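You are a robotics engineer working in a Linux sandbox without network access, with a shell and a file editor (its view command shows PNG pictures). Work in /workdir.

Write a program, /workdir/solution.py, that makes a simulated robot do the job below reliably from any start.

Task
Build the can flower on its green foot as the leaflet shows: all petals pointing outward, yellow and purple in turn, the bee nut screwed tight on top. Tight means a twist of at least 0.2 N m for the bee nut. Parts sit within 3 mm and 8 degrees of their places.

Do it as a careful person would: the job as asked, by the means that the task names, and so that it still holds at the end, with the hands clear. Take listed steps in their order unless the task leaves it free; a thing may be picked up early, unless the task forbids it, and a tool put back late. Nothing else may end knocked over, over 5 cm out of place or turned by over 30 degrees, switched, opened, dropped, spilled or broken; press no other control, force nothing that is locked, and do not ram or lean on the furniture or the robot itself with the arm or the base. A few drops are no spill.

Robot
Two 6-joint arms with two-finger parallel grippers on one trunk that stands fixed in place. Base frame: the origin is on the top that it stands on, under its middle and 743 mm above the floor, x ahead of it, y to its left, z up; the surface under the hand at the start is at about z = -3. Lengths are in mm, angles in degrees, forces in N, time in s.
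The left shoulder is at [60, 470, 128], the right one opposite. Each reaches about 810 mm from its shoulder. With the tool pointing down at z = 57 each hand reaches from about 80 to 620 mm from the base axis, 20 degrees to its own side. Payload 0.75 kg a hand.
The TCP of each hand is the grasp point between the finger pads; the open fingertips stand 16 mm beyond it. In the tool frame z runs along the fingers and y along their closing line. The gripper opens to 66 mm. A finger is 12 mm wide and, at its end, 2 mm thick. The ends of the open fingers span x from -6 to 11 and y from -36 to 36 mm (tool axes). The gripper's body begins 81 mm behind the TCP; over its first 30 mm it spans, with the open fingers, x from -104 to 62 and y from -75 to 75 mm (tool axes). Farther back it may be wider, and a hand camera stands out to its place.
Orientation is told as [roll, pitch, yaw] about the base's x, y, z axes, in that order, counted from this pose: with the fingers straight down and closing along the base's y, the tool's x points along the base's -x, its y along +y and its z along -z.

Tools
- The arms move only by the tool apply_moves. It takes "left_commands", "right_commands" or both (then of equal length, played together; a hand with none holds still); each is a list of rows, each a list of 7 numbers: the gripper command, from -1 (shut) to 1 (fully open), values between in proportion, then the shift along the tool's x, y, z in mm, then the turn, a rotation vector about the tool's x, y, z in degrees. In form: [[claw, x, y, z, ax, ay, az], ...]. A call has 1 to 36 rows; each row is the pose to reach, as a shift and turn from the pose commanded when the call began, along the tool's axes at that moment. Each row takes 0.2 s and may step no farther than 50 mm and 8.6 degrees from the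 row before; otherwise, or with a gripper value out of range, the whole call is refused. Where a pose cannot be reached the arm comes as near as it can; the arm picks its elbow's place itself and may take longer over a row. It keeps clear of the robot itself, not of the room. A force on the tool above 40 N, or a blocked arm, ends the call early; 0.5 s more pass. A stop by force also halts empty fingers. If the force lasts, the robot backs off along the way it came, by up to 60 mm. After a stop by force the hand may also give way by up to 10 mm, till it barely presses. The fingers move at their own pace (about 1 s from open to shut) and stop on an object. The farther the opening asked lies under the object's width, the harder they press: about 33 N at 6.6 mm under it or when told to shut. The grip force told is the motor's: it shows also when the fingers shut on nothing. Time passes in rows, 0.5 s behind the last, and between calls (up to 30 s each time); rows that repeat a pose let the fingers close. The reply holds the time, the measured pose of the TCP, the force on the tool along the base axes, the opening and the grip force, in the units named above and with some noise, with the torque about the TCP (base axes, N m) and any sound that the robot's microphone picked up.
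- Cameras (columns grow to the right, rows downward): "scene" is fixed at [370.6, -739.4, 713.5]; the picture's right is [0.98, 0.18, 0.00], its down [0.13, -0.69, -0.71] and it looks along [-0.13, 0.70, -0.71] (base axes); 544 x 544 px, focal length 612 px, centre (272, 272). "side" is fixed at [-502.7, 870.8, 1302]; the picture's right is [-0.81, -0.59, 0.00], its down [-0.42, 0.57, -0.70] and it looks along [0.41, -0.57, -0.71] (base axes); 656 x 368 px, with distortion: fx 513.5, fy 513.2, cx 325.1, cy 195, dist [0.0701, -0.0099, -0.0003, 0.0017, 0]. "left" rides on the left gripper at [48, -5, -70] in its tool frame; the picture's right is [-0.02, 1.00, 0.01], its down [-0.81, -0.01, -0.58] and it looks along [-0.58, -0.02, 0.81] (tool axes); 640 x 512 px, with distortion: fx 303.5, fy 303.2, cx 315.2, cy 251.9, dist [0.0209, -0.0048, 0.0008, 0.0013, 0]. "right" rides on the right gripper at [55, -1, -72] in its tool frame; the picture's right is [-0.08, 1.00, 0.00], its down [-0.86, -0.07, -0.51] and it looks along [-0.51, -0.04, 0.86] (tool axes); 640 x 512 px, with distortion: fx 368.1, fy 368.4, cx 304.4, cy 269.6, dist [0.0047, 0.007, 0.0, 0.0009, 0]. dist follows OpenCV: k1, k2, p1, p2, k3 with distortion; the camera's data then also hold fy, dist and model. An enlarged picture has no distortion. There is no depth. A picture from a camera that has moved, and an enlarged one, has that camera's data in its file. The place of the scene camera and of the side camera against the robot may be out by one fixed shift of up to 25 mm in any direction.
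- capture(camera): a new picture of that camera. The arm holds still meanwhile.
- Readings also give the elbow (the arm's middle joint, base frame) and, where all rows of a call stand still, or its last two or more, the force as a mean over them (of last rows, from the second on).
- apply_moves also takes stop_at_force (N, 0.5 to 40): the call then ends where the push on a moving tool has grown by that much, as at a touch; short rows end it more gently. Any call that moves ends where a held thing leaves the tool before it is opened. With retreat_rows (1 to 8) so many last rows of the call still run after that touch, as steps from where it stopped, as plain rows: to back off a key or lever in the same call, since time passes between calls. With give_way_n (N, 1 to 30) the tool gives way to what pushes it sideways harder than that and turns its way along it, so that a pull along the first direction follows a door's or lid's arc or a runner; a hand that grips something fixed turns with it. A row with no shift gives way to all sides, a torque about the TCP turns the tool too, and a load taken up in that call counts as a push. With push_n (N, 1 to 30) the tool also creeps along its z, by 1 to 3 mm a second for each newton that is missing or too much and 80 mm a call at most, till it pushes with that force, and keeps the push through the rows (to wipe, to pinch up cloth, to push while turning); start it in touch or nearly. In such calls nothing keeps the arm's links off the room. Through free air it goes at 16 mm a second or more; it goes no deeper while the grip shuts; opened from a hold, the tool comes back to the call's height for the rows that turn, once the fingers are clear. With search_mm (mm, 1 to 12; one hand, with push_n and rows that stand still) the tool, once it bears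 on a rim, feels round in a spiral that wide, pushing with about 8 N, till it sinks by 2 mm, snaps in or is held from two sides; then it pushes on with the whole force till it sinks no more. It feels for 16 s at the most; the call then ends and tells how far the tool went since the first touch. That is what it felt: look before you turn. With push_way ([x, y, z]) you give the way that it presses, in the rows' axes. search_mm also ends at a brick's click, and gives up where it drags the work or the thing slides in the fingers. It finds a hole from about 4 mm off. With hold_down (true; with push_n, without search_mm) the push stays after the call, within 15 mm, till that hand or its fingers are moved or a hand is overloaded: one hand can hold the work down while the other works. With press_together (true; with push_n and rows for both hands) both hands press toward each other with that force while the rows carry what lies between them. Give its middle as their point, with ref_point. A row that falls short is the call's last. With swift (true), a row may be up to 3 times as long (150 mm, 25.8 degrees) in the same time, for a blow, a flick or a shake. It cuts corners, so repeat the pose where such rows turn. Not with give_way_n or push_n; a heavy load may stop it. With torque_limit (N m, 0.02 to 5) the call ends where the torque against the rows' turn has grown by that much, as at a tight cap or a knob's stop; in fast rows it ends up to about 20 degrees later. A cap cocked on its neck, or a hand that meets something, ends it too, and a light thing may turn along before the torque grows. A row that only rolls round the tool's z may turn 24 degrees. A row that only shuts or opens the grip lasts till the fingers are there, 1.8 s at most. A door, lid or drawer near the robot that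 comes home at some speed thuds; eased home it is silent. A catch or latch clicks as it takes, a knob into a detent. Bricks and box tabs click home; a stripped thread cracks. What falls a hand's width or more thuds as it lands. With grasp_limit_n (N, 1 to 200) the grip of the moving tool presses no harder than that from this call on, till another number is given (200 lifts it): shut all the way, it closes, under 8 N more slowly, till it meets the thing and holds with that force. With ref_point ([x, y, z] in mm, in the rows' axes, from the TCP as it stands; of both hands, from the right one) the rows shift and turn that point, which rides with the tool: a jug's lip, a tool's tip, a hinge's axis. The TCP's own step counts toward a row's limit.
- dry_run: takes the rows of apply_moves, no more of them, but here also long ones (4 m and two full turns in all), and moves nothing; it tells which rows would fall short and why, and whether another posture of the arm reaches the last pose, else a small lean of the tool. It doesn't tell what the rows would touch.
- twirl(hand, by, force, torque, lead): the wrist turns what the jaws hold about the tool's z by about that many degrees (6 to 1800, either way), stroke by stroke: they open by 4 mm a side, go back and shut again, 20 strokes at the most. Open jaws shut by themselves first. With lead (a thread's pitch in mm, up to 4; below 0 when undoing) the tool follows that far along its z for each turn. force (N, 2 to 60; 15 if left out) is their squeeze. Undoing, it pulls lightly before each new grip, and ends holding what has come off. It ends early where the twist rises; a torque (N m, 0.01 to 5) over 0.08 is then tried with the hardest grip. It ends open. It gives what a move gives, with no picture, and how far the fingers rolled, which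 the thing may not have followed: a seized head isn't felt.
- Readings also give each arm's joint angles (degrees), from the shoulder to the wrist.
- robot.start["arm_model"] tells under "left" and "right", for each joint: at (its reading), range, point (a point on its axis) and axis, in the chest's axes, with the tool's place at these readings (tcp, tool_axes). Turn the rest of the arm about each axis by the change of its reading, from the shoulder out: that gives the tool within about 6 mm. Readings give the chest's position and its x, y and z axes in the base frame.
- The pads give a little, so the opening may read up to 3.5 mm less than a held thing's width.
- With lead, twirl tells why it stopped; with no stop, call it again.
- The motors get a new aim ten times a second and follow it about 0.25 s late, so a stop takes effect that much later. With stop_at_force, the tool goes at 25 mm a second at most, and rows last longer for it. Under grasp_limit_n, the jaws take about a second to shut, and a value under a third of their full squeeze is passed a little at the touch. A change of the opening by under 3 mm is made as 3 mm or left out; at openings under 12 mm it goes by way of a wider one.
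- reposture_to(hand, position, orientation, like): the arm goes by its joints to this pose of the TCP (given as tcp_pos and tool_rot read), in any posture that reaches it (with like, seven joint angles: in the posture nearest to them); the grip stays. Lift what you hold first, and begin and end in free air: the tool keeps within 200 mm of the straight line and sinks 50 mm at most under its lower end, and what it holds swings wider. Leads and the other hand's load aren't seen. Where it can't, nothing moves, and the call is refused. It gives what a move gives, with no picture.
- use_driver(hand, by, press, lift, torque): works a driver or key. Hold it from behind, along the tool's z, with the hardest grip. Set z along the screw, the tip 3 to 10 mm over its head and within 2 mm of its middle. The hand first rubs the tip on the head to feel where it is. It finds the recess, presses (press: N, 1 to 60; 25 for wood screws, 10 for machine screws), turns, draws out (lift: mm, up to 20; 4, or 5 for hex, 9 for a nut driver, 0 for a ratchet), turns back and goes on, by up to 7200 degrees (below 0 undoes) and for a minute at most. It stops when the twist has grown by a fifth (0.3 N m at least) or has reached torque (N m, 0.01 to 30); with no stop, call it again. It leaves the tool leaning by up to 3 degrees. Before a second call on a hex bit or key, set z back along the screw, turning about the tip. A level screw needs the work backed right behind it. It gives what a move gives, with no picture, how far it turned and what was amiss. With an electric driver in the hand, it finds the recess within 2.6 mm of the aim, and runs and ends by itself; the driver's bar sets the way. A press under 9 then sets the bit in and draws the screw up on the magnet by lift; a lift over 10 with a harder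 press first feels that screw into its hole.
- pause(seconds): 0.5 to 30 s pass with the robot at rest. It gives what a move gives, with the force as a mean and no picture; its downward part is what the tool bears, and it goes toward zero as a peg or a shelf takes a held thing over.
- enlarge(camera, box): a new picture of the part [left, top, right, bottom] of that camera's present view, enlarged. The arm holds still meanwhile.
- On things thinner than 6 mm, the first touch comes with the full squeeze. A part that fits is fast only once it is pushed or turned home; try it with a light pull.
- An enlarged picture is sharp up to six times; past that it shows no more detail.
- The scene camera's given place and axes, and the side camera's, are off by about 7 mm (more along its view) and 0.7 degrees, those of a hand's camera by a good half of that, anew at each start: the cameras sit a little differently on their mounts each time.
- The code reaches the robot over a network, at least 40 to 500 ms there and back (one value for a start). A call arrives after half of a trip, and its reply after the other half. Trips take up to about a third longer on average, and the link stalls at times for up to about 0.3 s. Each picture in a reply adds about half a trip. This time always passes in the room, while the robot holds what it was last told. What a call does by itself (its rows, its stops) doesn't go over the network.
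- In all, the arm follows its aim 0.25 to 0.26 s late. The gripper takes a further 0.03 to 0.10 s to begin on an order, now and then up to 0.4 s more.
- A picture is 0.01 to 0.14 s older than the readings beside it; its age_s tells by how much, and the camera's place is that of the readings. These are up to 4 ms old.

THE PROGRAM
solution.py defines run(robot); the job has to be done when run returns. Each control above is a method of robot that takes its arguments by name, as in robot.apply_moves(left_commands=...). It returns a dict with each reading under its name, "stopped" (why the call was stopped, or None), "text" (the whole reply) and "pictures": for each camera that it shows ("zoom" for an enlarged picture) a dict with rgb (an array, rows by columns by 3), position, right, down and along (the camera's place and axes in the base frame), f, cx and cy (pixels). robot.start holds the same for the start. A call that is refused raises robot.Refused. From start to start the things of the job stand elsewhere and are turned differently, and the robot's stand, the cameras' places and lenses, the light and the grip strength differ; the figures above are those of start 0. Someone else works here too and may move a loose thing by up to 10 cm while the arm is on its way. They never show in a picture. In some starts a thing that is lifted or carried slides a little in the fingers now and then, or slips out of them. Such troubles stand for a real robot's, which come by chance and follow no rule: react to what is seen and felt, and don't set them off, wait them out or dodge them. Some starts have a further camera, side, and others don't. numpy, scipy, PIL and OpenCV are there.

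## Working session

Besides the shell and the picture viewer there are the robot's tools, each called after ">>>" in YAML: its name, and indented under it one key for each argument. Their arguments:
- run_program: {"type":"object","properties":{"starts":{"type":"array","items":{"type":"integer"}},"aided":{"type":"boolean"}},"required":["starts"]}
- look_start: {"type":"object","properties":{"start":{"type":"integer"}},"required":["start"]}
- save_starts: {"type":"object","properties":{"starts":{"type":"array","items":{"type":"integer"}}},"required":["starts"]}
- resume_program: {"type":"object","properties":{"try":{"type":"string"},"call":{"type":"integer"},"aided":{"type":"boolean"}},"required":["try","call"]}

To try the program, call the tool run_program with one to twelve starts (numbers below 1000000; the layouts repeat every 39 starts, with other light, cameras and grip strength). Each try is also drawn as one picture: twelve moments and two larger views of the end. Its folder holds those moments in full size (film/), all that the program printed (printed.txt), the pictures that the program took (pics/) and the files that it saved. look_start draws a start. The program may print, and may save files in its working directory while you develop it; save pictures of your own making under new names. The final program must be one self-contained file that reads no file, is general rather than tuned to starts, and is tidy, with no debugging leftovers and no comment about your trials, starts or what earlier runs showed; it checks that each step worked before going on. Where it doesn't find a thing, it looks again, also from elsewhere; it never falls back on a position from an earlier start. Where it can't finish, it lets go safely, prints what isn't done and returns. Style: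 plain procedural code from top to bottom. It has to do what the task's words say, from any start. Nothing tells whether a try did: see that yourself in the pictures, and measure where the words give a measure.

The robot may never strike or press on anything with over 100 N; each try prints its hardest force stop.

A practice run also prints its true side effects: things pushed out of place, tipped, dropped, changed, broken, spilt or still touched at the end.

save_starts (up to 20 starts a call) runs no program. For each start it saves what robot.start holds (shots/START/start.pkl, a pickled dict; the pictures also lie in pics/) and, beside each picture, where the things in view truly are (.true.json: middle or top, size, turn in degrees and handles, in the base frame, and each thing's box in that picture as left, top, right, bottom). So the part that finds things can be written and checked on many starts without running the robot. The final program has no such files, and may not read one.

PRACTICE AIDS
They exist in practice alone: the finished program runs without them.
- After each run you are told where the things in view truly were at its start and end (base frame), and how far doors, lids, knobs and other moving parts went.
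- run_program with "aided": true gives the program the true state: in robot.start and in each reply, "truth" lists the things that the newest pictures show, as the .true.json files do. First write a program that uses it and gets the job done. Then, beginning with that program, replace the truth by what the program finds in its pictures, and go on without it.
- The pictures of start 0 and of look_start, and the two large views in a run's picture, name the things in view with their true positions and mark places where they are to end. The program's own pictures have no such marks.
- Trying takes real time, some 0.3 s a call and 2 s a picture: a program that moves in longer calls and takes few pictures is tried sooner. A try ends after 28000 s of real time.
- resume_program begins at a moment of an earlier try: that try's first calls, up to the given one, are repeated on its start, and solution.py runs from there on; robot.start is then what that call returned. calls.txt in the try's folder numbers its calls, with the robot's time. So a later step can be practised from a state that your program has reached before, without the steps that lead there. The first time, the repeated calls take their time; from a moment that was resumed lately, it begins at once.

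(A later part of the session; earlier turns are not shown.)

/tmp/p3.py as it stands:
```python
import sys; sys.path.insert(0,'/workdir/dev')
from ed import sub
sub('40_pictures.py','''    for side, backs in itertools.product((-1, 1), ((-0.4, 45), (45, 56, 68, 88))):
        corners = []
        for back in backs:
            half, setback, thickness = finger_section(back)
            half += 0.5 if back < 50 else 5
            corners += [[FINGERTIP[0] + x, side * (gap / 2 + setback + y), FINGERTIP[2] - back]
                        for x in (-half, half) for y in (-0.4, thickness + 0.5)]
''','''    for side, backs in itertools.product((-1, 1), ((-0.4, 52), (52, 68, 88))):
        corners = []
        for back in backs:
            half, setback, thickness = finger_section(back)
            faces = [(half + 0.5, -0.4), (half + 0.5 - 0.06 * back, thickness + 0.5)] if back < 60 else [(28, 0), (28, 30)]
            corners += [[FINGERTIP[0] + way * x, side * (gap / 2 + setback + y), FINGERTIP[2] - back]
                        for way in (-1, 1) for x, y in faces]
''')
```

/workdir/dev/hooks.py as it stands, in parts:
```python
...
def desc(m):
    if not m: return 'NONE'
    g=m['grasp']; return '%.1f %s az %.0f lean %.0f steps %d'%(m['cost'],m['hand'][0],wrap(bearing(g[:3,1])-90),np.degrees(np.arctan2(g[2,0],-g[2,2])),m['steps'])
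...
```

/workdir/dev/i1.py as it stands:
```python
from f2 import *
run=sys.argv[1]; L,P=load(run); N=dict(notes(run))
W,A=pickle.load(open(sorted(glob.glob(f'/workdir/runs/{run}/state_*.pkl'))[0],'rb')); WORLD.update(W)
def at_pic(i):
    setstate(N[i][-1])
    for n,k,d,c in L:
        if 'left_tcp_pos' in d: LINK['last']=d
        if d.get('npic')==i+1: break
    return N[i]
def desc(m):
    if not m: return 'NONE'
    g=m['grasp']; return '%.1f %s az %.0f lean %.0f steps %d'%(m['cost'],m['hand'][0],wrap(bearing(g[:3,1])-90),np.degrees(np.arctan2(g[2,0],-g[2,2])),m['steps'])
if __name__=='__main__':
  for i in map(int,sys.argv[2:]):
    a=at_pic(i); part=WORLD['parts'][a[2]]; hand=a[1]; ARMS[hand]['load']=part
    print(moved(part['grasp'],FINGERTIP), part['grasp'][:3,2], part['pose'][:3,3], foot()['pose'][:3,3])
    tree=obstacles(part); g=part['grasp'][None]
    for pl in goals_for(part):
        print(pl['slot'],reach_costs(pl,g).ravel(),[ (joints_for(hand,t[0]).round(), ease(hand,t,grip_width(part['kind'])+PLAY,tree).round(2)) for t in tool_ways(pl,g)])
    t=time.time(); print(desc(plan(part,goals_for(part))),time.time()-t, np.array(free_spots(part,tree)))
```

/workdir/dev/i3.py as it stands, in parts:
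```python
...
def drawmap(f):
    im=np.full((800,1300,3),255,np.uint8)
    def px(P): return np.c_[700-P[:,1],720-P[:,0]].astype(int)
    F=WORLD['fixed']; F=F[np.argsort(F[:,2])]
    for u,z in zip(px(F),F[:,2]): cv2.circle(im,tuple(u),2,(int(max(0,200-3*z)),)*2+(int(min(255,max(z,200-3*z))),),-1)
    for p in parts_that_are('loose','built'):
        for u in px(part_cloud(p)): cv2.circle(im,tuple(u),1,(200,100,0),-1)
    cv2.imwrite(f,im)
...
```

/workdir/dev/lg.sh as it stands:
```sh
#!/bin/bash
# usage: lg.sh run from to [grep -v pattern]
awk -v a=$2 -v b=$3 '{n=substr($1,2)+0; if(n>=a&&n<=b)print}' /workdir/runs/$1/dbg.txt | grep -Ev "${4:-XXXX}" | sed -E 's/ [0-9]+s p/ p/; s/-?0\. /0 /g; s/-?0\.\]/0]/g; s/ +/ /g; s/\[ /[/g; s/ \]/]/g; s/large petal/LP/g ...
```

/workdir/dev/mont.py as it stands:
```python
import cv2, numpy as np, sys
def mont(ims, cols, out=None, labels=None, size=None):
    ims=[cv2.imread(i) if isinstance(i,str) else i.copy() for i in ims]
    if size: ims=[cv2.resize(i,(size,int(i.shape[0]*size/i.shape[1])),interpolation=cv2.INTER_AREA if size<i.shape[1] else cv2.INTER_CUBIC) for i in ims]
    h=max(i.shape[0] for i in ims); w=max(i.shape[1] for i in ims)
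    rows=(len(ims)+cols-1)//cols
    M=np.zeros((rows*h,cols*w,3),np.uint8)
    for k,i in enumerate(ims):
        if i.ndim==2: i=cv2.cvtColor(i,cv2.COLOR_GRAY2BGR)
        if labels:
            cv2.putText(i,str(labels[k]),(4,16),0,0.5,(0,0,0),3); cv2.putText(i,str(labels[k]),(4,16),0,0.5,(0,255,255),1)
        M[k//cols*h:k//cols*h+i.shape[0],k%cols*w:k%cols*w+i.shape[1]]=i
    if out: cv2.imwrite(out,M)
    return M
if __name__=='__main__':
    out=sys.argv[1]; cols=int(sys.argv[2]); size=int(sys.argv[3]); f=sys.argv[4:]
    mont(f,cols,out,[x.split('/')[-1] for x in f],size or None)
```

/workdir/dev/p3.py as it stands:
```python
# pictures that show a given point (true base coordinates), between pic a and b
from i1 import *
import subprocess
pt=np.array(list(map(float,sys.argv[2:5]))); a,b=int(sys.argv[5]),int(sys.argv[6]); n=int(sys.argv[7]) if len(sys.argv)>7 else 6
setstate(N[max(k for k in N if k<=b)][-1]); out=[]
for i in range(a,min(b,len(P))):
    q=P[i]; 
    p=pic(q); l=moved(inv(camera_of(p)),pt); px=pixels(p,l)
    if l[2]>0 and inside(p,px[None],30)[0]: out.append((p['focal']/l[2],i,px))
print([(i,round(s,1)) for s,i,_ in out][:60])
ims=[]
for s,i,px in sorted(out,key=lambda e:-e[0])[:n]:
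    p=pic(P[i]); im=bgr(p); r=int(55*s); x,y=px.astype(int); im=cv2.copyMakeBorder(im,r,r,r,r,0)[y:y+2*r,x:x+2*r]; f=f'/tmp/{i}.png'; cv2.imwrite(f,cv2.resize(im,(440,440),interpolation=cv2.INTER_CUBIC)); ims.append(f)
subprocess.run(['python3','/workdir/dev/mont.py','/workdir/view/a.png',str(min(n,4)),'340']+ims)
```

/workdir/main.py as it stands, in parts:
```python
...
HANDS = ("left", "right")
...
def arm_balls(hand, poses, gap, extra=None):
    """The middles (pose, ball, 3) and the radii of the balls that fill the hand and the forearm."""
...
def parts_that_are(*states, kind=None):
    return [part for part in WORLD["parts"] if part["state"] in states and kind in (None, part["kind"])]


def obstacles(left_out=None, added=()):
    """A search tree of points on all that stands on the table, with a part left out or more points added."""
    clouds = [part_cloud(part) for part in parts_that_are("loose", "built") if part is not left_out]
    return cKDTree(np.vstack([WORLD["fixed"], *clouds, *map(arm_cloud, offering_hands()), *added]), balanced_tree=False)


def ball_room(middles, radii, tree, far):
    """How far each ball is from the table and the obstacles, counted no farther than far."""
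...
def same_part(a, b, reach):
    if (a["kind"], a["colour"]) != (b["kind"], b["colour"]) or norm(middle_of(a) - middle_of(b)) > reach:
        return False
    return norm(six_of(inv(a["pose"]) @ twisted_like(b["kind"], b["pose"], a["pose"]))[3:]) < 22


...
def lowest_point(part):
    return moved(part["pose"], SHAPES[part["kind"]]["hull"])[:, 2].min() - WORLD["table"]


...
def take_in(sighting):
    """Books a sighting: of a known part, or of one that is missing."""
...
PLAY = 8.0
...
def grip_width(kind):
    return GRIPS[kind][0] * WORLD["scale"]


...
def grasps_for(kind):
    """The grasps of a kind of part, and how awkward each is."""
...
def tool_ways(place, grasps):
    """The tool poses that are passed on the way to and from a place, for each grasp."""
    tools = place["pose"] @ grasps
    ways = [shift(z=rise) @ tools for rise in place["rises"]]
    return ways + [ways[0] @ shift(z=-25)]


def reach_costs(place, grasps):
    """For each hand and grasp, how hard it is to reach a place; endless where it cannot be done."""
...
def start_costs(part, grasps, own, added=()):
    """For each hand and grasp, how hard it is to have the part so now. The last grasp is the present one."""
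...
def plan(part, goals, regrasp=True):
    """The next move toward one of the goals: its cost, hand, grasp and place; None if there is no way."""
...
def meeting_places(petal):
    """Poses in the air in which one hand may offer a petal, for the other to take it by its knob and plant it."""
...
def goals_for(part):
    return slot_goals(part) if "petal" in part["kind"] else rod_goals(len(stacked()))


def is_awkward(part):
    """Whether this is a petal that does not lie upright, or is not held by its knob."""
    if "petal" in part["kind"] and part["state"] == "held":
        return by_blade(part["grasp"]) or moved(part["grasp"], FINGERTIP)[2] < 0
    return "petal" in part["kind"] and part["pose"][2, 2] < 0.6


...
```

View /workdir/view/a.png

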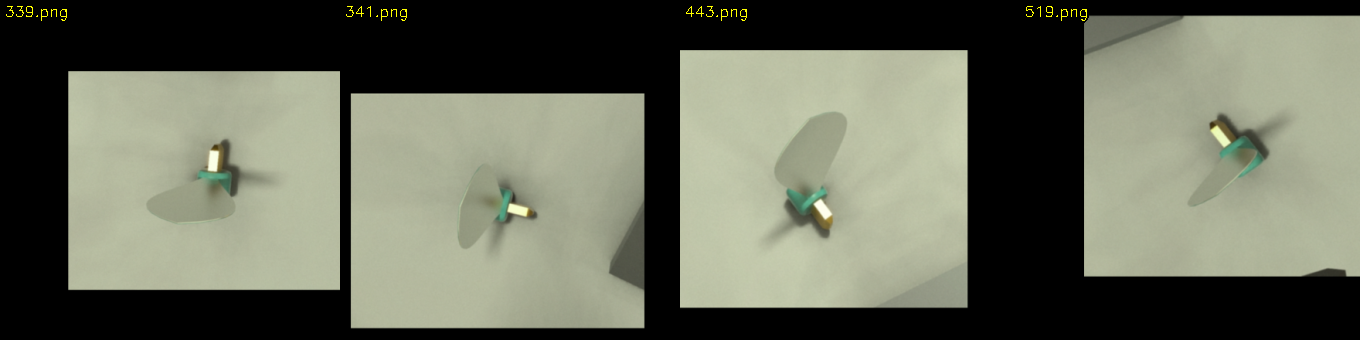

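```bash
cd /workdir && dev/lg.sh 049_start92 1276 1372 'settle|dip|parts_in|push' | cut -c1-120; echo;  dev/lg.sh 049_start83 280 292 'settle|dip|push' | cut -c1-100; echo; dev/lg.sh 049_start79 960 1060 'settle|dip|push' | grep -E "teal|MOVE|SETB" | cut -c1-130 | head -24; echo; dev/lg.sh 049_start88 480 1380 'settle|dip|push' | grep -E "LP" | cut -c1-130 | head -14;  cd dev; OMP_NUM_THREADS=1 python3 p3.py 049_start79 505 372 10 419 460 3 >/dev/null; cp ../view/a.png /tmp/a1.png; OMP_NUM_THREADS=1 python3 p3.py 049_start88 373 -311 25 222 660 3 | cut -c1-600| sed 's/np.float64//g'; cp ../view/a.png /tmp/a2.png;  OMP_NUM_THREADS=1 python3 p3.py 049_start83 249 172 15 282 330 3| sed 's/np.float64//g'; python3 -c "
import cv2,numpy as np
cv2.imwrite('/workdir/view/a.png',np.vstack([cv2.imread(f) for f in ('/tmp/a1.png','/tmp/a2.png','/workdir/view/a.png')]))"
```

```text
[1276 p703] SEARCH (SP, teal) a SP is not found calls 436
[1276 p703] STEP-SETBACK a SP is not found
[1276 p703] MOVE SP teal loose [443. 352. 3.] tilt 1 0.0 l az -180 lean -0 steps 1 2
[1279 p704] look_at SP T [0.87/0.98] [0.6 0.1 -1.2] [-1.1 -0.3 0.1]
[1286 p705] in_hand T [0.96/0.72] gap 9.5 [-0.6 -0.2 0.2] [0.3 -0.3 0]
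[1286 p705] MOVE SP teal held [443. 352. 2.] tilt 0 0.0 l az 180 lean 0 steps 1 2
[1287 p705] INJECTED-SETBACK SP [43. -2. 181.]
[1288 p705] STEP-SETBACK dropped
[1290 p705] NOTE_SLIP left the SP has slipped out of the fingers calls 2
[1290 p705] STEP-SETBACK the SP has slipped out of the fingers
[1317 p727] LOOK_ON_FLOWER [(np.float64(0.9363636363636364), array([257.58, 34.8 , 102.79]))]
[1348 p751] SETBACK search_from the arm fell short
[1349 p751] SETBACK search_from the arm fell short
[1370 p769] SEARCH (SP, teal) None calls 80
[1370 p769] MOVE SP teal loose [312. 269. 2.] tilt 134 6.8 l az -90 lean -138 steps 1 [370 -110 74.]
[1372 p770] look_at SP T [0.87/1.00] [1. -1. 0.3] [-1. 0 -0.5]

[282 p186] look_at large disc T [0.86/0.98] [-0.1 0.3 0] [-0.1 -0.1 0.1]
[290 p187] in_hand T [0.93/0.72] gap 18.1 [-0.4 0.1 -0.5] [-0.2 0 0]
[290 p187] MOVE large disc wood held [333. -148. -2.] tilt 0 0.0 r az 0 lean 0 steps 1 
[291 p187] STOPPED apply_moves stopped in row 11 (right hand): the held thing left the tool; the com
[291 p187] SOUND heard: thud
[291 p187] STEP-SETBACK stopped in row 11 (right hand): the held thing left the tool; the commanded 

[960 p418] INJECTED-SETBACK SP [51. 110 176.]
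[961 p418] STEP-SETBACK dropped
[963 p418] STEP-SETBACK the SP has slipped out of the fingers
[967 p420] parts_in [553. 206. 5.] 31 [(SP, teal, 0.83)] 0.0
[968 p421] parts_in [512. 350 5.] 21 [(SP, teal, 0.88)] 0.2
[971 p424] SEARCH (SP, teal) None calls 8
[971 p424] STEP-SETBACK there is no way to get a SP to its place
[971 p424] STEP-SETBACK there is no way to get a SP to its place
[971 p424] STEP-SETBACK there is no way to get a SP to its place
[971 p424] STEP-SETBACK the SP is not where it was
[998 p449] parts_in [498. 209. 5.] 7 [(SP, teal, 0.66)] 0.2
[1003 p454] SEARCH (SP, teal) None calls 32
[1003 p454] STEP-SETBACK the SP is not where it was
[1017 p467] parts_in [500 209. 5.] 7 [(SP, teal, 0.57)] 0.2
[1030 p479] parts_in [499. 208. 5.] 7 [(SP, teal, 0.64)] 0.2
[1034 p483] SEARCH (SP, teal) None calls 31
[1034 p483] STEP-SETBACK the SP is not where it was
[1048 p496] parts_in [499. 209. 5.] 7 [(SP, teal, 0.73)] 0.2
[1053 p501] SEARCH (SP, teal) None calls 19
[1053 p501] STEP-SETBACK the SP is not where it was
[1059 p506] parts_in [499. 209. 5.] 7 [(SP, teal, 0.74)] 0.2
[1060 p507] SEARCH (SP, teal) None calls 7
[1060 p507] STEP-SETBACK the SP is not where it was

[482 p221] NOTE_SLIP right the LP has slipped out of the fingers calls 2
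[482 p221] STEP-SETBACK the LP has slipped out of the fingers
[559 p288] parts_in [578. -257. 7.] 19 [(LP, purple, 0.55)] 1.6
[696 p407] parts_in [366. -327. 7.] 20 [(LP, purple, 0.63)] 1.5
[969 p646] parts_in [364. -314. 7.] 8 [(LP, purple, 0.68)] 1.5
[969 p646] SEARCH (LP, purple) None calls 487
[969 p646] MOVE LP purple loose [369. -297. 30] tilt 72 6.4 r az -60 lean 25 steps 1 1
[971 p647] look_at LP False [None, None] [0 0 0] [0 0 0]
[973 p648] look_at LP False [None, None] [0 0 0] [0 0 0]
[975 p649] look_at LP False [None, None] [0 0 0] [0 0 0]
[975 p649] STEP-SETBACK the LP is not where it was
[1208 p855] parts_in [366. -327. 7.] 21 [(LP, purple, 0.64)] 1.6
[1364 p992] parts_in [365. -316. 7.] 9 [(LP, purple, 0.69)] 1.7
[1364 p992] SEARCH (LP, purple) None calls 389
[(222, (1.4)), (227, (4.7)), (229, (5.4)), (230, (5.3)), (231, (5.6)), (232, (1.3)), (233, (4.4)), (237, (1.7)), (254, (5.3)), (260, (1.5)), (266, (9.1)), (274, (0.7)), (296, (0.9)), (389, (0.9)), (392, (5.1)), (395, (5.0)), (397, (1.1)), (401, (4.9)), (402, (5.4)), (403, (5.5)), (404, (0.9)), (407, (5.4)), (412, (1.4)), (417, (1.0)), (427, (1.1)),
[(282, (1.2)), (294, (1.5)), (304, (5.7)), (305, (5.1)), (307, (1.1)), (308, (6.7)), (314, (1.2)), (318, (5.2))]
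```

View /workdir/view/a.png

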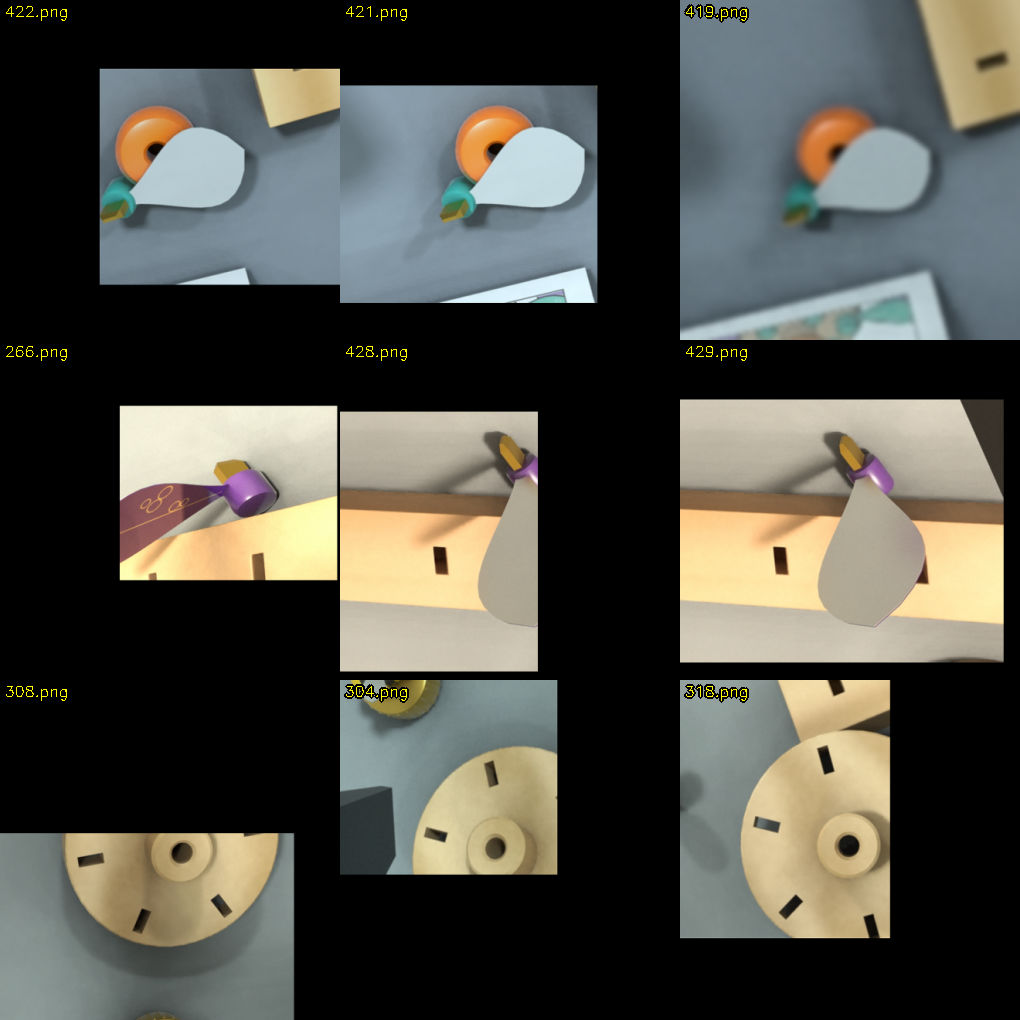

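```bash
cd /workdir && sed -n 150,280p src/60_survey.py; cat src/55_map.py
```

```text
    WORLD["table"] = values[24]


def calibration_errors(values, changes):
    """For each part, how far its sightings are from its pose, and its pose from resting on the table."""
    apply_calibration(values)
    errors = []
    for part, change in zip(WORLD["parts"], changes):
        pose = part["pose"] @ nudge(change)
        rows = [np.r_[resting_errors(part["kind"], pose, values[24]), 0, 0, 0]]
        for sighting in part["sightings"]:
            seen = sighted_pose(sighting, values[25] / 100)
            rows.append(sighting["weights"] @ six_of(inv(seen) @ twisted_like(part["kind"], pose, seen)))
        errors += rows
    return np.array(errors)


def calibrate(rounds=2):
    """Solves for the joints' offsets, the cameras' mounts, the table's height, the parts' size and their poses."""
    usual = np.r_[np.zeros(24), -4, 96.5]
    slips = [0.15 if ARMS[hand]["finger_score"] else 4.0 for hand in HANDS]
    spreads = np.r_[np.ravel([[2, 1, 1, 4, 2, 4, slip, slip, slip, 0.4, 0.4, 0.4] for slip in slips]), 6, 3]
    values = WORLD.get("calibration", usual)
    group_sightings()
    parts = WORLD["parts"]
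    owners = np.repeat(range(len(parts)), [1 + len(part["sightings"]) for part in parts])
    still = np.zeros((len(parts), 6))
    for tolerance in np.geomspace(40, 3, rounds) if parts else ():
        errors = calibration_errors(values, still)
        slopes = np.zeros((len(errors), 6, 26 + still.size))
        for i, step in enumerate(np.eye(26) / 100):
            slopes[:, :, i] = (calibration_errors(values + step, still) - errors) * 100
        for i, step in enumerate(np.eye(6) / 100):
            slopes[range(len(errors)), :, 26 + 6 * owners + i] = (calibration_errors(values, still + step) - errors) * 100
        stiffness = np.r_[spreads, np.full(still.size, 100)] ** -2.0
        step = np.zeros(len(stiffness))
        for width in np.geomspace(5 * tolerance, 3, 4):
            weights = 1 / np.hypot(1, norm(errors + slopes @ step, axis=1) / width)
            rows, rest = (slopes * weights[:, None, None]).reshape(-1, len(step)), (errors * weights[:, None]).ravel()
            step = np.linalg.solve(rows.T @ rows + np.diag(stiffness),
                                   stiffness * np.r_[usual - values, still.ravel()] - rows.T @ rest)
        values = values + step[:26]
        for part, change in zip(parts, step[26:].reshape(-1, 6)):
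            part["pose"] = part["pose"] @ nudge(change)
    WORLD["calibration"] = values
    apply_calibration(values)
    build_shapes(values[25] / 100)


def known_at(outline):
    """The known part that fills this outline, if there is one."""
    for part in parts_that_are("loose", "built"):
        if cKDTree(part_cloud(part)[:, :2]).query(outline[:, :2])[0].max() < (6 if WORLD["surveyed"] else 22):
            return part
    return None


def look_round(hand, thorough=False):
    """Takes a wide picture and a close one of each thing in it that is new or helps to calibrate."""
    wide = take_picture(hand)
    learn_cast(wide)
    outlines = []
    for outline in spots_in(wide):
        if all(norm(outline.mean(0) - earlier.mean(0)) > 0.75 * spread(earlier) for earlier in outlines):
            outlines.append(outline)
    eye = camera_of(wide)[:3, 3]
    outlines = [(outline, known_at(outline)) for outline in outlines if norm(outline.mean(0) - eye) < 560]
    new = [outline for outline, part in outlines if not part
           and (thorough or sum(norm(outline.mean(0) - place) < 15 for place in WORLD["blanks"]) < 2)]
    known = sorted(((outline, part) for outline, part in outlines if part and not WORLD["surveyed"]),
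                   key=lambda pair: 12 * len(pair[1]["sightings"]) - min(SHAPES[pair[1]["kind"]]["radius"], 45))
    sightings = []
    for outline in new + [outline for outline, _ in known[:5]]:
        found = parts_in(zoom_on(hand, outline, 14 if spread(outline) > 14 else 45), outline, thorough)
        sightings += [sighting for sighting in found if not any(same_part(sighting, seen, 8) for seen in sightings)]
        if not found:
            WORLD["blanks"].append(outline.mean(0))
    return wide, sightings


def survey_from(hand, joints, views):
    if clearances(hand, [pose_at(hand, joints)], obstacles())[0] > 9:
        travel(hand, joints)
        wide, sightings = look_round(hand, thorough=len(views) >= len(SURVEYS[0]))
        views.append(wide)
        sight_fingers(wide)
        WORLD["sightings"] += [dict(sighting, weights=sighting_weights(sighting)) for sighting in sightings]
        if sightings:
            calibrate()


def evidence(sightings):
    """How strongly sightings speak for a part; more than 1 will do."""
    return sum(((sighting["score"] - 0.5) / 0.18) ** 2 for sighting in sightings)


def survey():
    """Looks over the table with both hands till all parts are found, and calibrates the arms on them."""
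    views = []
    for looks in SURVEYS:
        for hand, joints in looks:
            attempt(survey_from, hand, joints, views)
        calibrate(rounds=3)
        ranked = sorted(WORLD["parts"], key=lambda part: -evidence(part["sightings"]))
        ranked = [part for part in ranked if -6 < lowest_point(part) < 25 and evidence(part["sightings"]) > 1]
        WORLD["parts"] = [part for sort, count in KIT.items()
                          for part in [part for part in ranked if sort == (part["kind"], part["colour"])][:count]]
        map_table(views)
        if not wanted():
            break
    WORLD["surveyed"] = True


def draw_in(hand):
    """Folds an arm and parks it, before anything is known of the table."""
    start = read_joints(hand)
    folded = np.r_[start[0], PARKED[1:]]
    follow(hand, swing_path(hand, start, folded) + swing_path(hand, folded, PARKED), swift=True)


def begin(robot):
    set_up_arms(robot)
    WORLD.clear()
    WORLD.update(table=-4.0, parts=[], sightings=[], blanks=[], sought=[], fixed=robot_cloud(), surveyed=False)
    build_shapes(0.965)
    SHAPES["fingertips"] = fingertip_shape()
    for hand in HANDS:
        attempt(draw_in, hand)


# ---------------------------------------------------------------- a map of what else stands on the table

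CELL = 5.0
GRID = np.stack(np.meshgrid(np.arange(-30, 760, CELL), np.arange(-640, 820, CELL), indexing="ij"), -1)
LEVELS = (0, 7, 13, 20, 28, 38, 50, 65)
RACK_HEIGHT, CLUTTER_HEIGHT, BOARD_HEIGHT, BOARD_SLOPE = 13, 80.0, 285.0, 1.9


def rack_mask(picture):
    """The pixels of the low wooden racks."""
    mask = np.zeros(picture["rgb"].shape[:2], np.uint8)
    for patch in patches(colour_mask(picture, "wood"), 400):
        outline = outline_of(patch)
        width, length = sorted(cv2.minAreaRect(np.float32(on_level(picture, outline, RACK_HEIGHT)[:, :2]))[1])
        if width < 45 and length > 2.2 * width + 10:
            cv2.fillConvexPoly(mask, outline.astype(np.int32), 1)
    return grown(mask, 6)


def on_grid(picture, mask, level):
    """Which cells of the map, at this height, a mask of the picture covers."""
    points = np.dstack([GRID, np.full(GRID.shape[:2], WORLD["table"] + level)])
    spots = pixels(picture, moved(inv(camera_of(picture)), points))
    cells = inside(picture, spots)
    cells[cells] = values_at(mask, spots[cells])
    return cells


def map_table(pictures):
    """Maps how high things may stand: no higher than where a wide picture looks through to the table."""
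    heights = np.full(GRID.shape[:2], CLUTTER_HEIGHT)
    views, hidden = np.zeros((2, *heights.shape))
    for picture in pictures:
        bare, racks = grown(table_mask(picture), 2), rack_mask(picture)
        parts, fingers = grown(parts_mask(picture, WORLD["parts"]), 9), grown(finger_mask(picture), 8)
        views += on_grid(picture, ~parts & ~fingers, 0)
        hidden += on_grid(picture, ~parts & ~fingers & ~bare, 0)
        for level in LEVELS:
            clear = on_grid(picture, (bare | parts | racks & (level >= RACK_HEIGHT)) & ~fingers, level)
            heights[clear & (heights > level)] = level
    solid = grown(~grown(hidden <= 0.7 * views, 1), 1)
    heights[solid] = np.maximum(heights[solid], RACK_HEIGHT)
    off_plate = np.min([norm(GRID, axis=2) - 50] + [np.abs(GRID - ARMS[hand]["shoulder"][:2]).max(2) - 105
                                                    for hand in HANDS], axis=0)
    heights[(off_plate < 0) | (off_plate < 28) & (heights > RACK_HEIGHT)] = RACK_HEIGHT
    boards = grown(~grown(~grown(hidden > 0.45 * views, 2), 9), 7) & (GRID[..., 0] > 430)
    for board in patches(boards, 1):
        if GRID[board][:, 0].max() > 660:
            front = cv2.erode(np.where(board, GRID[..., 0], 1e3).min(0, keepdims=True), np.ones((1, 11)))
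            heights[board] = np.minimum(BOARD_SLOPE * (GRID[..., 0] - front) + 20, BOARD_HEIGHT)[board]
    WORLD.update(heights=heights, fixed=np.vstack([robot_cloud(), height_cloud(heights)]))


def height_cloud(heights):
    """Points on the tops and the walls of what is mapped."""
    rims = cv2.erode(heights, np.ones((3, 3)))
    clouds = [np.c_[GRID[heights > 0], heights[heights > 0]]]
    for level in np.arange(5, BOARD_HEIGHT, 7):
        walls = (rims < level) & (level < heights)
        clouds.append(np.c_[GRID[walls], np.full(walls.sum(), level)])
    return np.vstack(clouds) + UP * WORLD["table"]
```

```bash
cd /workdir && cat src/40_pictures.py; cat dev/i3.py; cat dev/f2.py | head -30; cat dev/off.py
```

```text
# ---------------------------------------------------------------- pictures

HUES = {"purple": (255, 315, 0.2), "teal": (146, 192, 0.25), "green": (85, 146, 0.2), "yellow": (42, 72, 0.3),
        "brass": (30, 50, 0.44), "wood": (22, 46, 0.25), "orange": (8, 34, 0.5)}


def take_picture(hand, box=None):
    taken = call("enlarge", camera=hand, box=box or [0, 0, *ARMS[hand]["lens"]["size"].tolist()])["pictures"]["zoom"]
    return dict(lens_of(taken), hand=hand, joints=read_joints(hand), gap=finger_gap(hand),
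                rgb=cv2.GaussianBlur(np.asarray(taken["rgb"], np.float32), (0, 0), 0.8))


def zoom_on(hand, points, margin):
    """An enlarged picture that shows these points with a margin round them."""
    lens, local = ARMS[hand]["lens"], moved(inv(tool_pose(hand) @ ARMS[hand]["mount"]), points)
    size, spots = lens["size"], pixels(lens, local)
    pad = margin * lens["focal"] / max(local[:, 2].mean(), 50)
    low, high = np.clip(spots.min(0) - pad, 0, size), np.clip(spots.max(0) + pad, 0, size)
    half = size / 2 * np.clip(((high - low) / size).max(), 1 / 6, 1)
    middle = np.clip((low + high) / 2, half, size - half)
    return take_picture(hand, np.round(np.r_[middle - half, middle + half]).astype(int).tolist())


def camera_of(picture):
    return pose_at(picture["hand"], picture["joints"]) @ ARMS[picture["hand"]]["mount"]


def pixels(picture, local):
    return local[..., :2] / np.maximum(local[..., 2:], 5.0) * picture["focal"] + picture["centre"]


def inside(picture, spots, border=3):
    return ((spots >= border) & (spots < picture["size"] - 1 - border)).all(-1)


def on_level(picture, spots, height):
    """Where the rays of these pixels pass a height over the table."""
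    camera = camera_of(picture)
    slopes = (np.atleast_2d(spots) - picture["centre"]) / picture["focal"]
    rays = np.c_[slopes, np.ones(len(slopes))] @ camera[:3, :3].T
    return camera[:3, 3] + rays * (WORLD["table"] + height - camera[2, 3]) / np.minimum(rays[:, 2:], -0.05)


def values_at(image, spots):
    columns, rows = np.clip(np.round(spots), 0, np.array(image.shape[1::-1]) - 1).astype(int).T
    return image[rows, columns]


def grown(mask, reach):
    brush = cv2.getStructuringElement(cv2.MORPH_ELLIPSE, (2 * int(reach) + 1,) * 2)
    return cv2.dilate(mask.astype(np.uint8), brush) > 0


def patches(mask, least):
    """The connected patches of a mask that have at least so many pixels, the largest first."""
    _, labels, stats, _ = cv2.connectedComponentsWithStats(mask.astype(np.uint8), connectivity=4)
    return [labels == i for i in 1 + np.argsort(-stats[1:, 4]) if stats[i, 4] >= least]


def outline_of(mask):
    return cv2.convexHull(cv2.findNonZero(mask.astype(np.uint8)))[:, 0].astype(float)


def finger_solids(gap):
    """The corners of convex solids that cover the fingers, in the tool frame."""
    rim = np.array([[5.6, -0.4, 0.4], [5.6, 2.5, 0.4], [22, 4.4, -52], [20, 28, -52],
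                    [26.5, 6.6, -68], [26.5, 35, -68], [26.5, 8, -88], [26.5, 35, -88]]) + [0, gap / 2, 0]
    return [FINGERTIP + np.vstack([corners * [way, side, 1] for way in (-1, 1)])
            for side in (-1, 1) for corners in (rim[:4], rim[2:])]


def covered(picture, solids):
    """The pixels that these convex solids cover."""
    mask, back = np.zeros(picture["rgb"].shape[:2], np.uint8), inv(camera_of(picture))
    for corners in solids:
        cv2.fillConvexPoly(mask, cv2.convexHull(np.round(pixels(picture, moved(back, corners))).astype(np.int32)), 1)
    return mask > 0


def finger_mask(picture):
    tool = pose_at(picture["hand"], picture["joints"])
    return covered(picture, [moved(tool, corners) for corners in finger_solids(picture["gap"])])


def parts_mask(picture, parts):
    return covered(picture, [moved(part["pose"], corners) for part in parts for corners in SHAPES[part["kind"]]["corners"]])


def steepness(picture):
    """The change of colour from pixel to pixel, as a share of the brightness."""
    smooth = np.log(cv2.GaussianBlur(picture["rgb"], (0, 0), 0.8) + 25)
    return np.hypot(cv2.Sobel(smooth, -1, 1, 0), cv2.Sobel(smooth, -1, 0, 1)).max(2) / 8


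def learn_cast(picture):
    """Takes a camera's colour cast from the grey table."""
    rgb = picture["rgb"]
    plain = rgb[(steepness(picture) < 0.015) & (rgb.min(2) > 70) & (rgb.max(2) < 245) & (rgb.min(2) > 0.65 * rgb.max(2))]
    if len(plain) > 1000:
        ARMS[picture["hand"]]["casts"].append(np.median(plain / plain.mean(1, keepdims=True), axis=0))


def tones(picture):
    """Hue, saturation and brightness, with the colour cast taken out."""
    if "tones" not in picture:
        cast = np.median(ARMS[picture["hand"]]["casts"] or [np.ones(3)], axis=0)
        picture["tones"] = cv2.split(cv2.cvtColor(np.float32(picture["rgb"] / cast / 255), cv2.COLOR_RGB2HSV))
    return picture["tones"]


def colour_mask(picture, colour):
    hue, saturation, brightness = tones(picture)
    if colour == "white":
        return (saturation < 0.25) & (brightness > 0.25)
    low, high, least = HUES[colour]
    high = high + 8 * (picture["rgb"][..., 0] > 245)  # too much light shifts warm colours toward yellow
    return (hue >= low) & (hue < high) & (saturation > least) & (saturation * brightness > 0.06)


def table_mask(picture):
    """The pixels of a wide picture that show bare table: large, smooth, grey patches."""
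    _, saturation, brightness = tones(picture)
    plain = (saturation < 0.16) & (brightness > 0.17) & ~grown(steepness(picture) > 0.025, 1)
    plain &= ~grown(finger_mask(picture), 6)
    return np.any([np.zeros_like(plain)] + patches(plain, (0.27 * picture["focal"]) ** 2), axis=0)


def spots_in(picture):
    """The outlines, on the table, of what may be parts in a wide picture."""
    table, fingers = table_mask(picture), grown(finger_mask(picture), 8)
    warm = colour_mask(picture, "wood") | colour_mask(picture, "orange") | colour_mask(picture, "brass")
    masks = [colour_mask(picture, colour) for colour in ("purple", "teal", "green", "yellow")]
    masks = [~grown(~grown(mask, 2), 2) for mask in masks + [warm]]
    if WORLD["surveyed"]:
        known = grown(parts_mask(picture, parts_that_are("loose", "built")), 4)
        table, masks = table | grown(known, 4), [mask & ~known for mask in masks]
    pale = grown(~grown(table | fingers | (tones(picture)[1] > 0.3), 6), 6)
    spots = []
    for mask in [~table, pale] + masks:
        for patch in patches(mask, 25):
            away, outline = cv2.distanceTransform(np.uint8(~patch), cv2.DIST_L2, 3), outline_of(patch)
            bare = max(table[(away > 4) & (away < reach)].sum() / (away < reach)[away > 4].sum() for reach in (10, 28))
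            if bare > 0.22 and not fingers[patch].any() and inside(picture, outline).all():
                points = on_level(picture, outline, 8)
                if 3.5 < spread(points) < 80:
                    spots.append(points)
    return sorted(spots, key=spread, reverse=True)


def spread(points):
    return norm(points - points.mean(0), axis=1).max()


from i1 import *
def last_state(run):
    f=sorted(glob.glob(f'/workdir/runs/{run}/state_*.pkl'),key=lambda f:int(f.split('_')[-1][:-4]))[-1]
    W,A=pickle.load(open(f,'rb')); WORLD.update(W); ARMS.update(A); build_shapes(W['scale'])
def drawmap(f):
    im=np.full((800,1300,3),255,np.uint8)
    def px(P): return np.c_[700-P[:,1],720-P[:,0]].astype(int)
    F=WORLD['fixed']; F=F[np.argsort(F[:,2])]
    for u,z in zip(px(F),F[:,2]): cv2.circle(im,tuple(u),2,(int(max(0,200-3*z)),)*2+(int(min(255,max(z,200-3*z))),),-1)
    for p in parts_that_are('loose','built'):
        for u in px(part_cloud(p)): cv2.circle(im,tuple(u),1,(200,100,0),-1)
    cv2.imwrite(f,im)
if __name__=='__main__':
    last_state(run); kind=kinds_due()[0]; G,own=grasps_for(kind); drawmap('/tmp/map%s.png'%run.split('start')[1])
    for p in parts_that_are('loose',kind=kind):
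        pl=dict(pose=p['pose'],rises=(max(.3-lowest_point(p),0),16.),cost=0.); c=reach_costs(pl,G)
        print(p['pose'][:3,3],p['pose'][:3,2],lowest_point(p),np.isfinite(c).sum(1),start_costs(p,G,own).min())
        tree=obstacles(p); R=[]
        for h,i in zip(*np.where(np.isfinite(c))):
            t=tool_ways(pl,G[i:i+1])[0]; m,r=arm_balls(HANDS[h],t,grip_width(kind)+PLAY); e=ball_room(m,r,tree,12.)[0]/np.minimum(1.2+.35*r,6)
            R.append((e.min(),desc(dict(cost=own[i],hand=HANDS[h],grasp=G[i],steps=0)),m[0,e.argmin()].round(),r[e.argmin()].round(1)))
        for r in sorted(R,key=lambda r:-r[0])[:3]: print('   ',round(r[0],2),*r[1:])
from off import *
def notes(run):
    for i,b in pickle.load(open(f'/workdir/runs/{run}/notes.pkl','rb')): yield i,pickle.loads(b)
def setstate(s):
    W,A=s; f=WORLD.get('fixed'); WORLD.update(W); WORLD['fixed']=f; [ARMS[h].update(A[h]) for h in HANDS]
    if abs(SHAPES['foot']['height']/152.6-W['scale'])>1e-6: build_shapes(W['scale'])
if __name__=='__main__':
    # usage: run picnumbers...
    run=sys.argv[1]; L,P=load(run); want=[int(a) for a in sys.argv[2:]]; ims=[]; N={}
    for i,a in notes(run): N[i]=a
    for i in want:
        p=pic(P[i]); a=N.get(i)
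        if a: setstate(a[-1]); im=overlay(p,[s for s in a[3] if s][-1:] if a[0]!='parts_in' else a[3])
        else: im=bgr(p)
        cv2.putText(im,str(i),(5,35),0,1.2,(0,0,255),2); cv2.imwrite(f'/tmp/f2_{len(ims)}.png',im); ims.append(f'/tmp/f2_{len(ims)}.png')
    import subprocess; n=len(ims); c=min(n,3 if n<10 else 4)
    subprocess.run(['python3','/workdir/dev/mont.py','/workdir/view/a.png',str(c),str(min(640,1500//c))]+ims)
import sys,pickle,glob,time; sys.path.insert(0,'/workdir')
import main as M
from main import *
from mont import mont
np.set_printoptions(precision=2,suppress=True,linewidth=200)
def load(run):
    L=pickle.load(open(f'/workdir/runs/{run}/log.pkl','rb')); k=run.split('start')[1]
    L0=L[0][2] if 'left' in L[0][2].get('pictures',{}) else pickle.load(open('/workdir/runs/017_start22/log.pkl','rb'))[0][2]
    class Rb: start=dict(L0)
    import json
    Rb.start['pictures']={h:dict(json.load(open(f'/workdir/runs/{run}/pics/000_{h}.json')),rgb=np.zeros((512,640,3))) for h in HANDS} if 'pictures' not in L0 else {h:dict(p,rgb=np.zeros((512,640,3))) for h,p in L0['pictures'].items()}
    set_up_arms(Rb); build_shapes(.965); WORLD.update(table=-4,parts=[],fixed=robot_cloud())
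    fs=[f for f in sorted(glob.glob(f'/workdir/runs/{run}/pics/*.png'),key=lambda f:int(f.split('/')[-1].split('_')[0])) if '/000_' not in f]
    out=[]
    if 'left' not in L[0][2].get('pictures',{}) and L[0][2].get('pictures'): fs=fs[len(fs)-sum('npic' in e[2] for e in L):]
    for n,k,d,c in L:
        if 'left_tcp_pos' in d: last=d
        if 'npic' in d and len(out)<len(fs):
            p=list(d['pictures'].values())[0]; h=k['camera']
            out.append(dict(size=np.array([640,512]),file=fs[len(out)],hand=h,joints=d['q'].get(h),gap=last.get(h+'_finger_gap'),focal=p['f'],centre=np.array([p['cx'],p['cy']])-.5,truth=d.get('truth'),t=last['t'],tag=p.get('tag'),box=k.get('box')))
    return L,out
def pic(p): return dict(p,rgb=cv2.GaussianBlur(cv2.imread(p['file'])[:,:,::-1].astype(np.float32),(0,0),.8))
def bgr(p): return np.ascontiguousarray(p['rgb'][:,:,::-1].clip(0,255).astype(np.uint8))
def overlay(p,S,im=None):
    im=bgr(p) if im is None else im
    for side in (-1,1):
        rim=FINGERTIP+[0,side*p['gap']/2,0]+np.array([[-7.5,.56*side,-8],[-5.1,0,0],[5.1,0,0],[8.05,.56*side,-8]])
        cv2.polylines(im,[np.round(16*pixels(p,moved(inv(ARMS[p['hand']]['mount']),rim))).astype(np.int32)],False,(255,255,0),1,cv2.LINE_AA,4)
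    for i,s in enumerate(S):
        if 'local' not in s: continue
        E,_=seen_edges(p,s['kind'],camera_of(p)@s['local'],screens_in(p,np.full(3,9999.),ARMS[p['hand']]['load'] if ARMS[p['hand']]['load'] and ARMS[p['hand']]['load']['kind']==s['kind'] else None)); uv,n=drawn_edges(p,s['local'],E); d,f=nearest_edges(p,uv,n,2.5)
        for u,o in zip(uv,f&(abs(d)<1)): cv2.circle(im,tuple(np.round(u*16).astype(int)),26,(0,255,0) if o else (0,0,255),-1,cv2.LINE_AA,4)
        cv2.putText(im,'%s %.2f'%(s['kind'],s['score']),(5,500-36*i),0,1.2,(255,0,0),2)
    return im
```

```bash
cd /workdir/dev && export OMP_NUM_THREADS=1 && cat > p4.py <<'EOF'
from i3 import *
def why(p):
    kind=p['kind']; G,own=grasps_for(kind)
    pl=dict(pose=p['pose'],rises=(max(.3-lowest_point(p),0),16.),cost=0.); c=reach_costs(pl,G)
    print(p['pose'][:3,3],p['pose'][:3,2],round(lowest_point(p),1),np.isfinite(c).sum(1),start_costs(p,G,own).min())
    tree=obstacles(p); R=[]
    for h,i in zip(*np.where(np.isfinite(c))):
        t=np.concatenate(tool_ways(pl,G[i:i+1])); m,r=arm_balls(HANDS[h],t,grip_width(kind)+PLAY); e=ball_room(m,r,tree,12.)/np.minimum(1.2+.35*r,6); k=np.unravel_index(e.argmin(),e.shape)
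        R.append((e.min(),desc(dict(cost=own[i],hand=HANDS[h],grasp=G[i],steps=0)),m[k].round(),r[k[1]].round(1)))
    for r in sorted(R,key=lambda r:-r[0])[:3]: print('   ',round(r[0],2),*r[1:])
    t=time.time(); print(desc(plan(p,goals_for(p)+(meeting_places(p) if is_awkward(p) else []))),round(time.time()-t,1))
if __name__=='__main__':
    a=at_pic(int(sys.argv[2]))
    for s in a[3]:
        take_in(s); why([p for p in parts_that_are('loose') if same_part(p,s,12)][0])
    drawmap('/workdir/view/a.png')
EOF
python3 p4.py 049_start79 421
```

```text
[510.33 351.33   7.35] [-0.12  0.29 -0.95] -0.3 [20  0] inf
    -1.38 2.0 l az 90 lean 180 steps 0 [568. 330.  98.] 19.0
    -1.69 2.0 l az -90 lean 155 steps 0 [439. 321.  99.] 19.0
    -2.31 2.0 l az -90 lean 138 steps 0 [444. 311.  89.] 21.0
NONE 1.7
```

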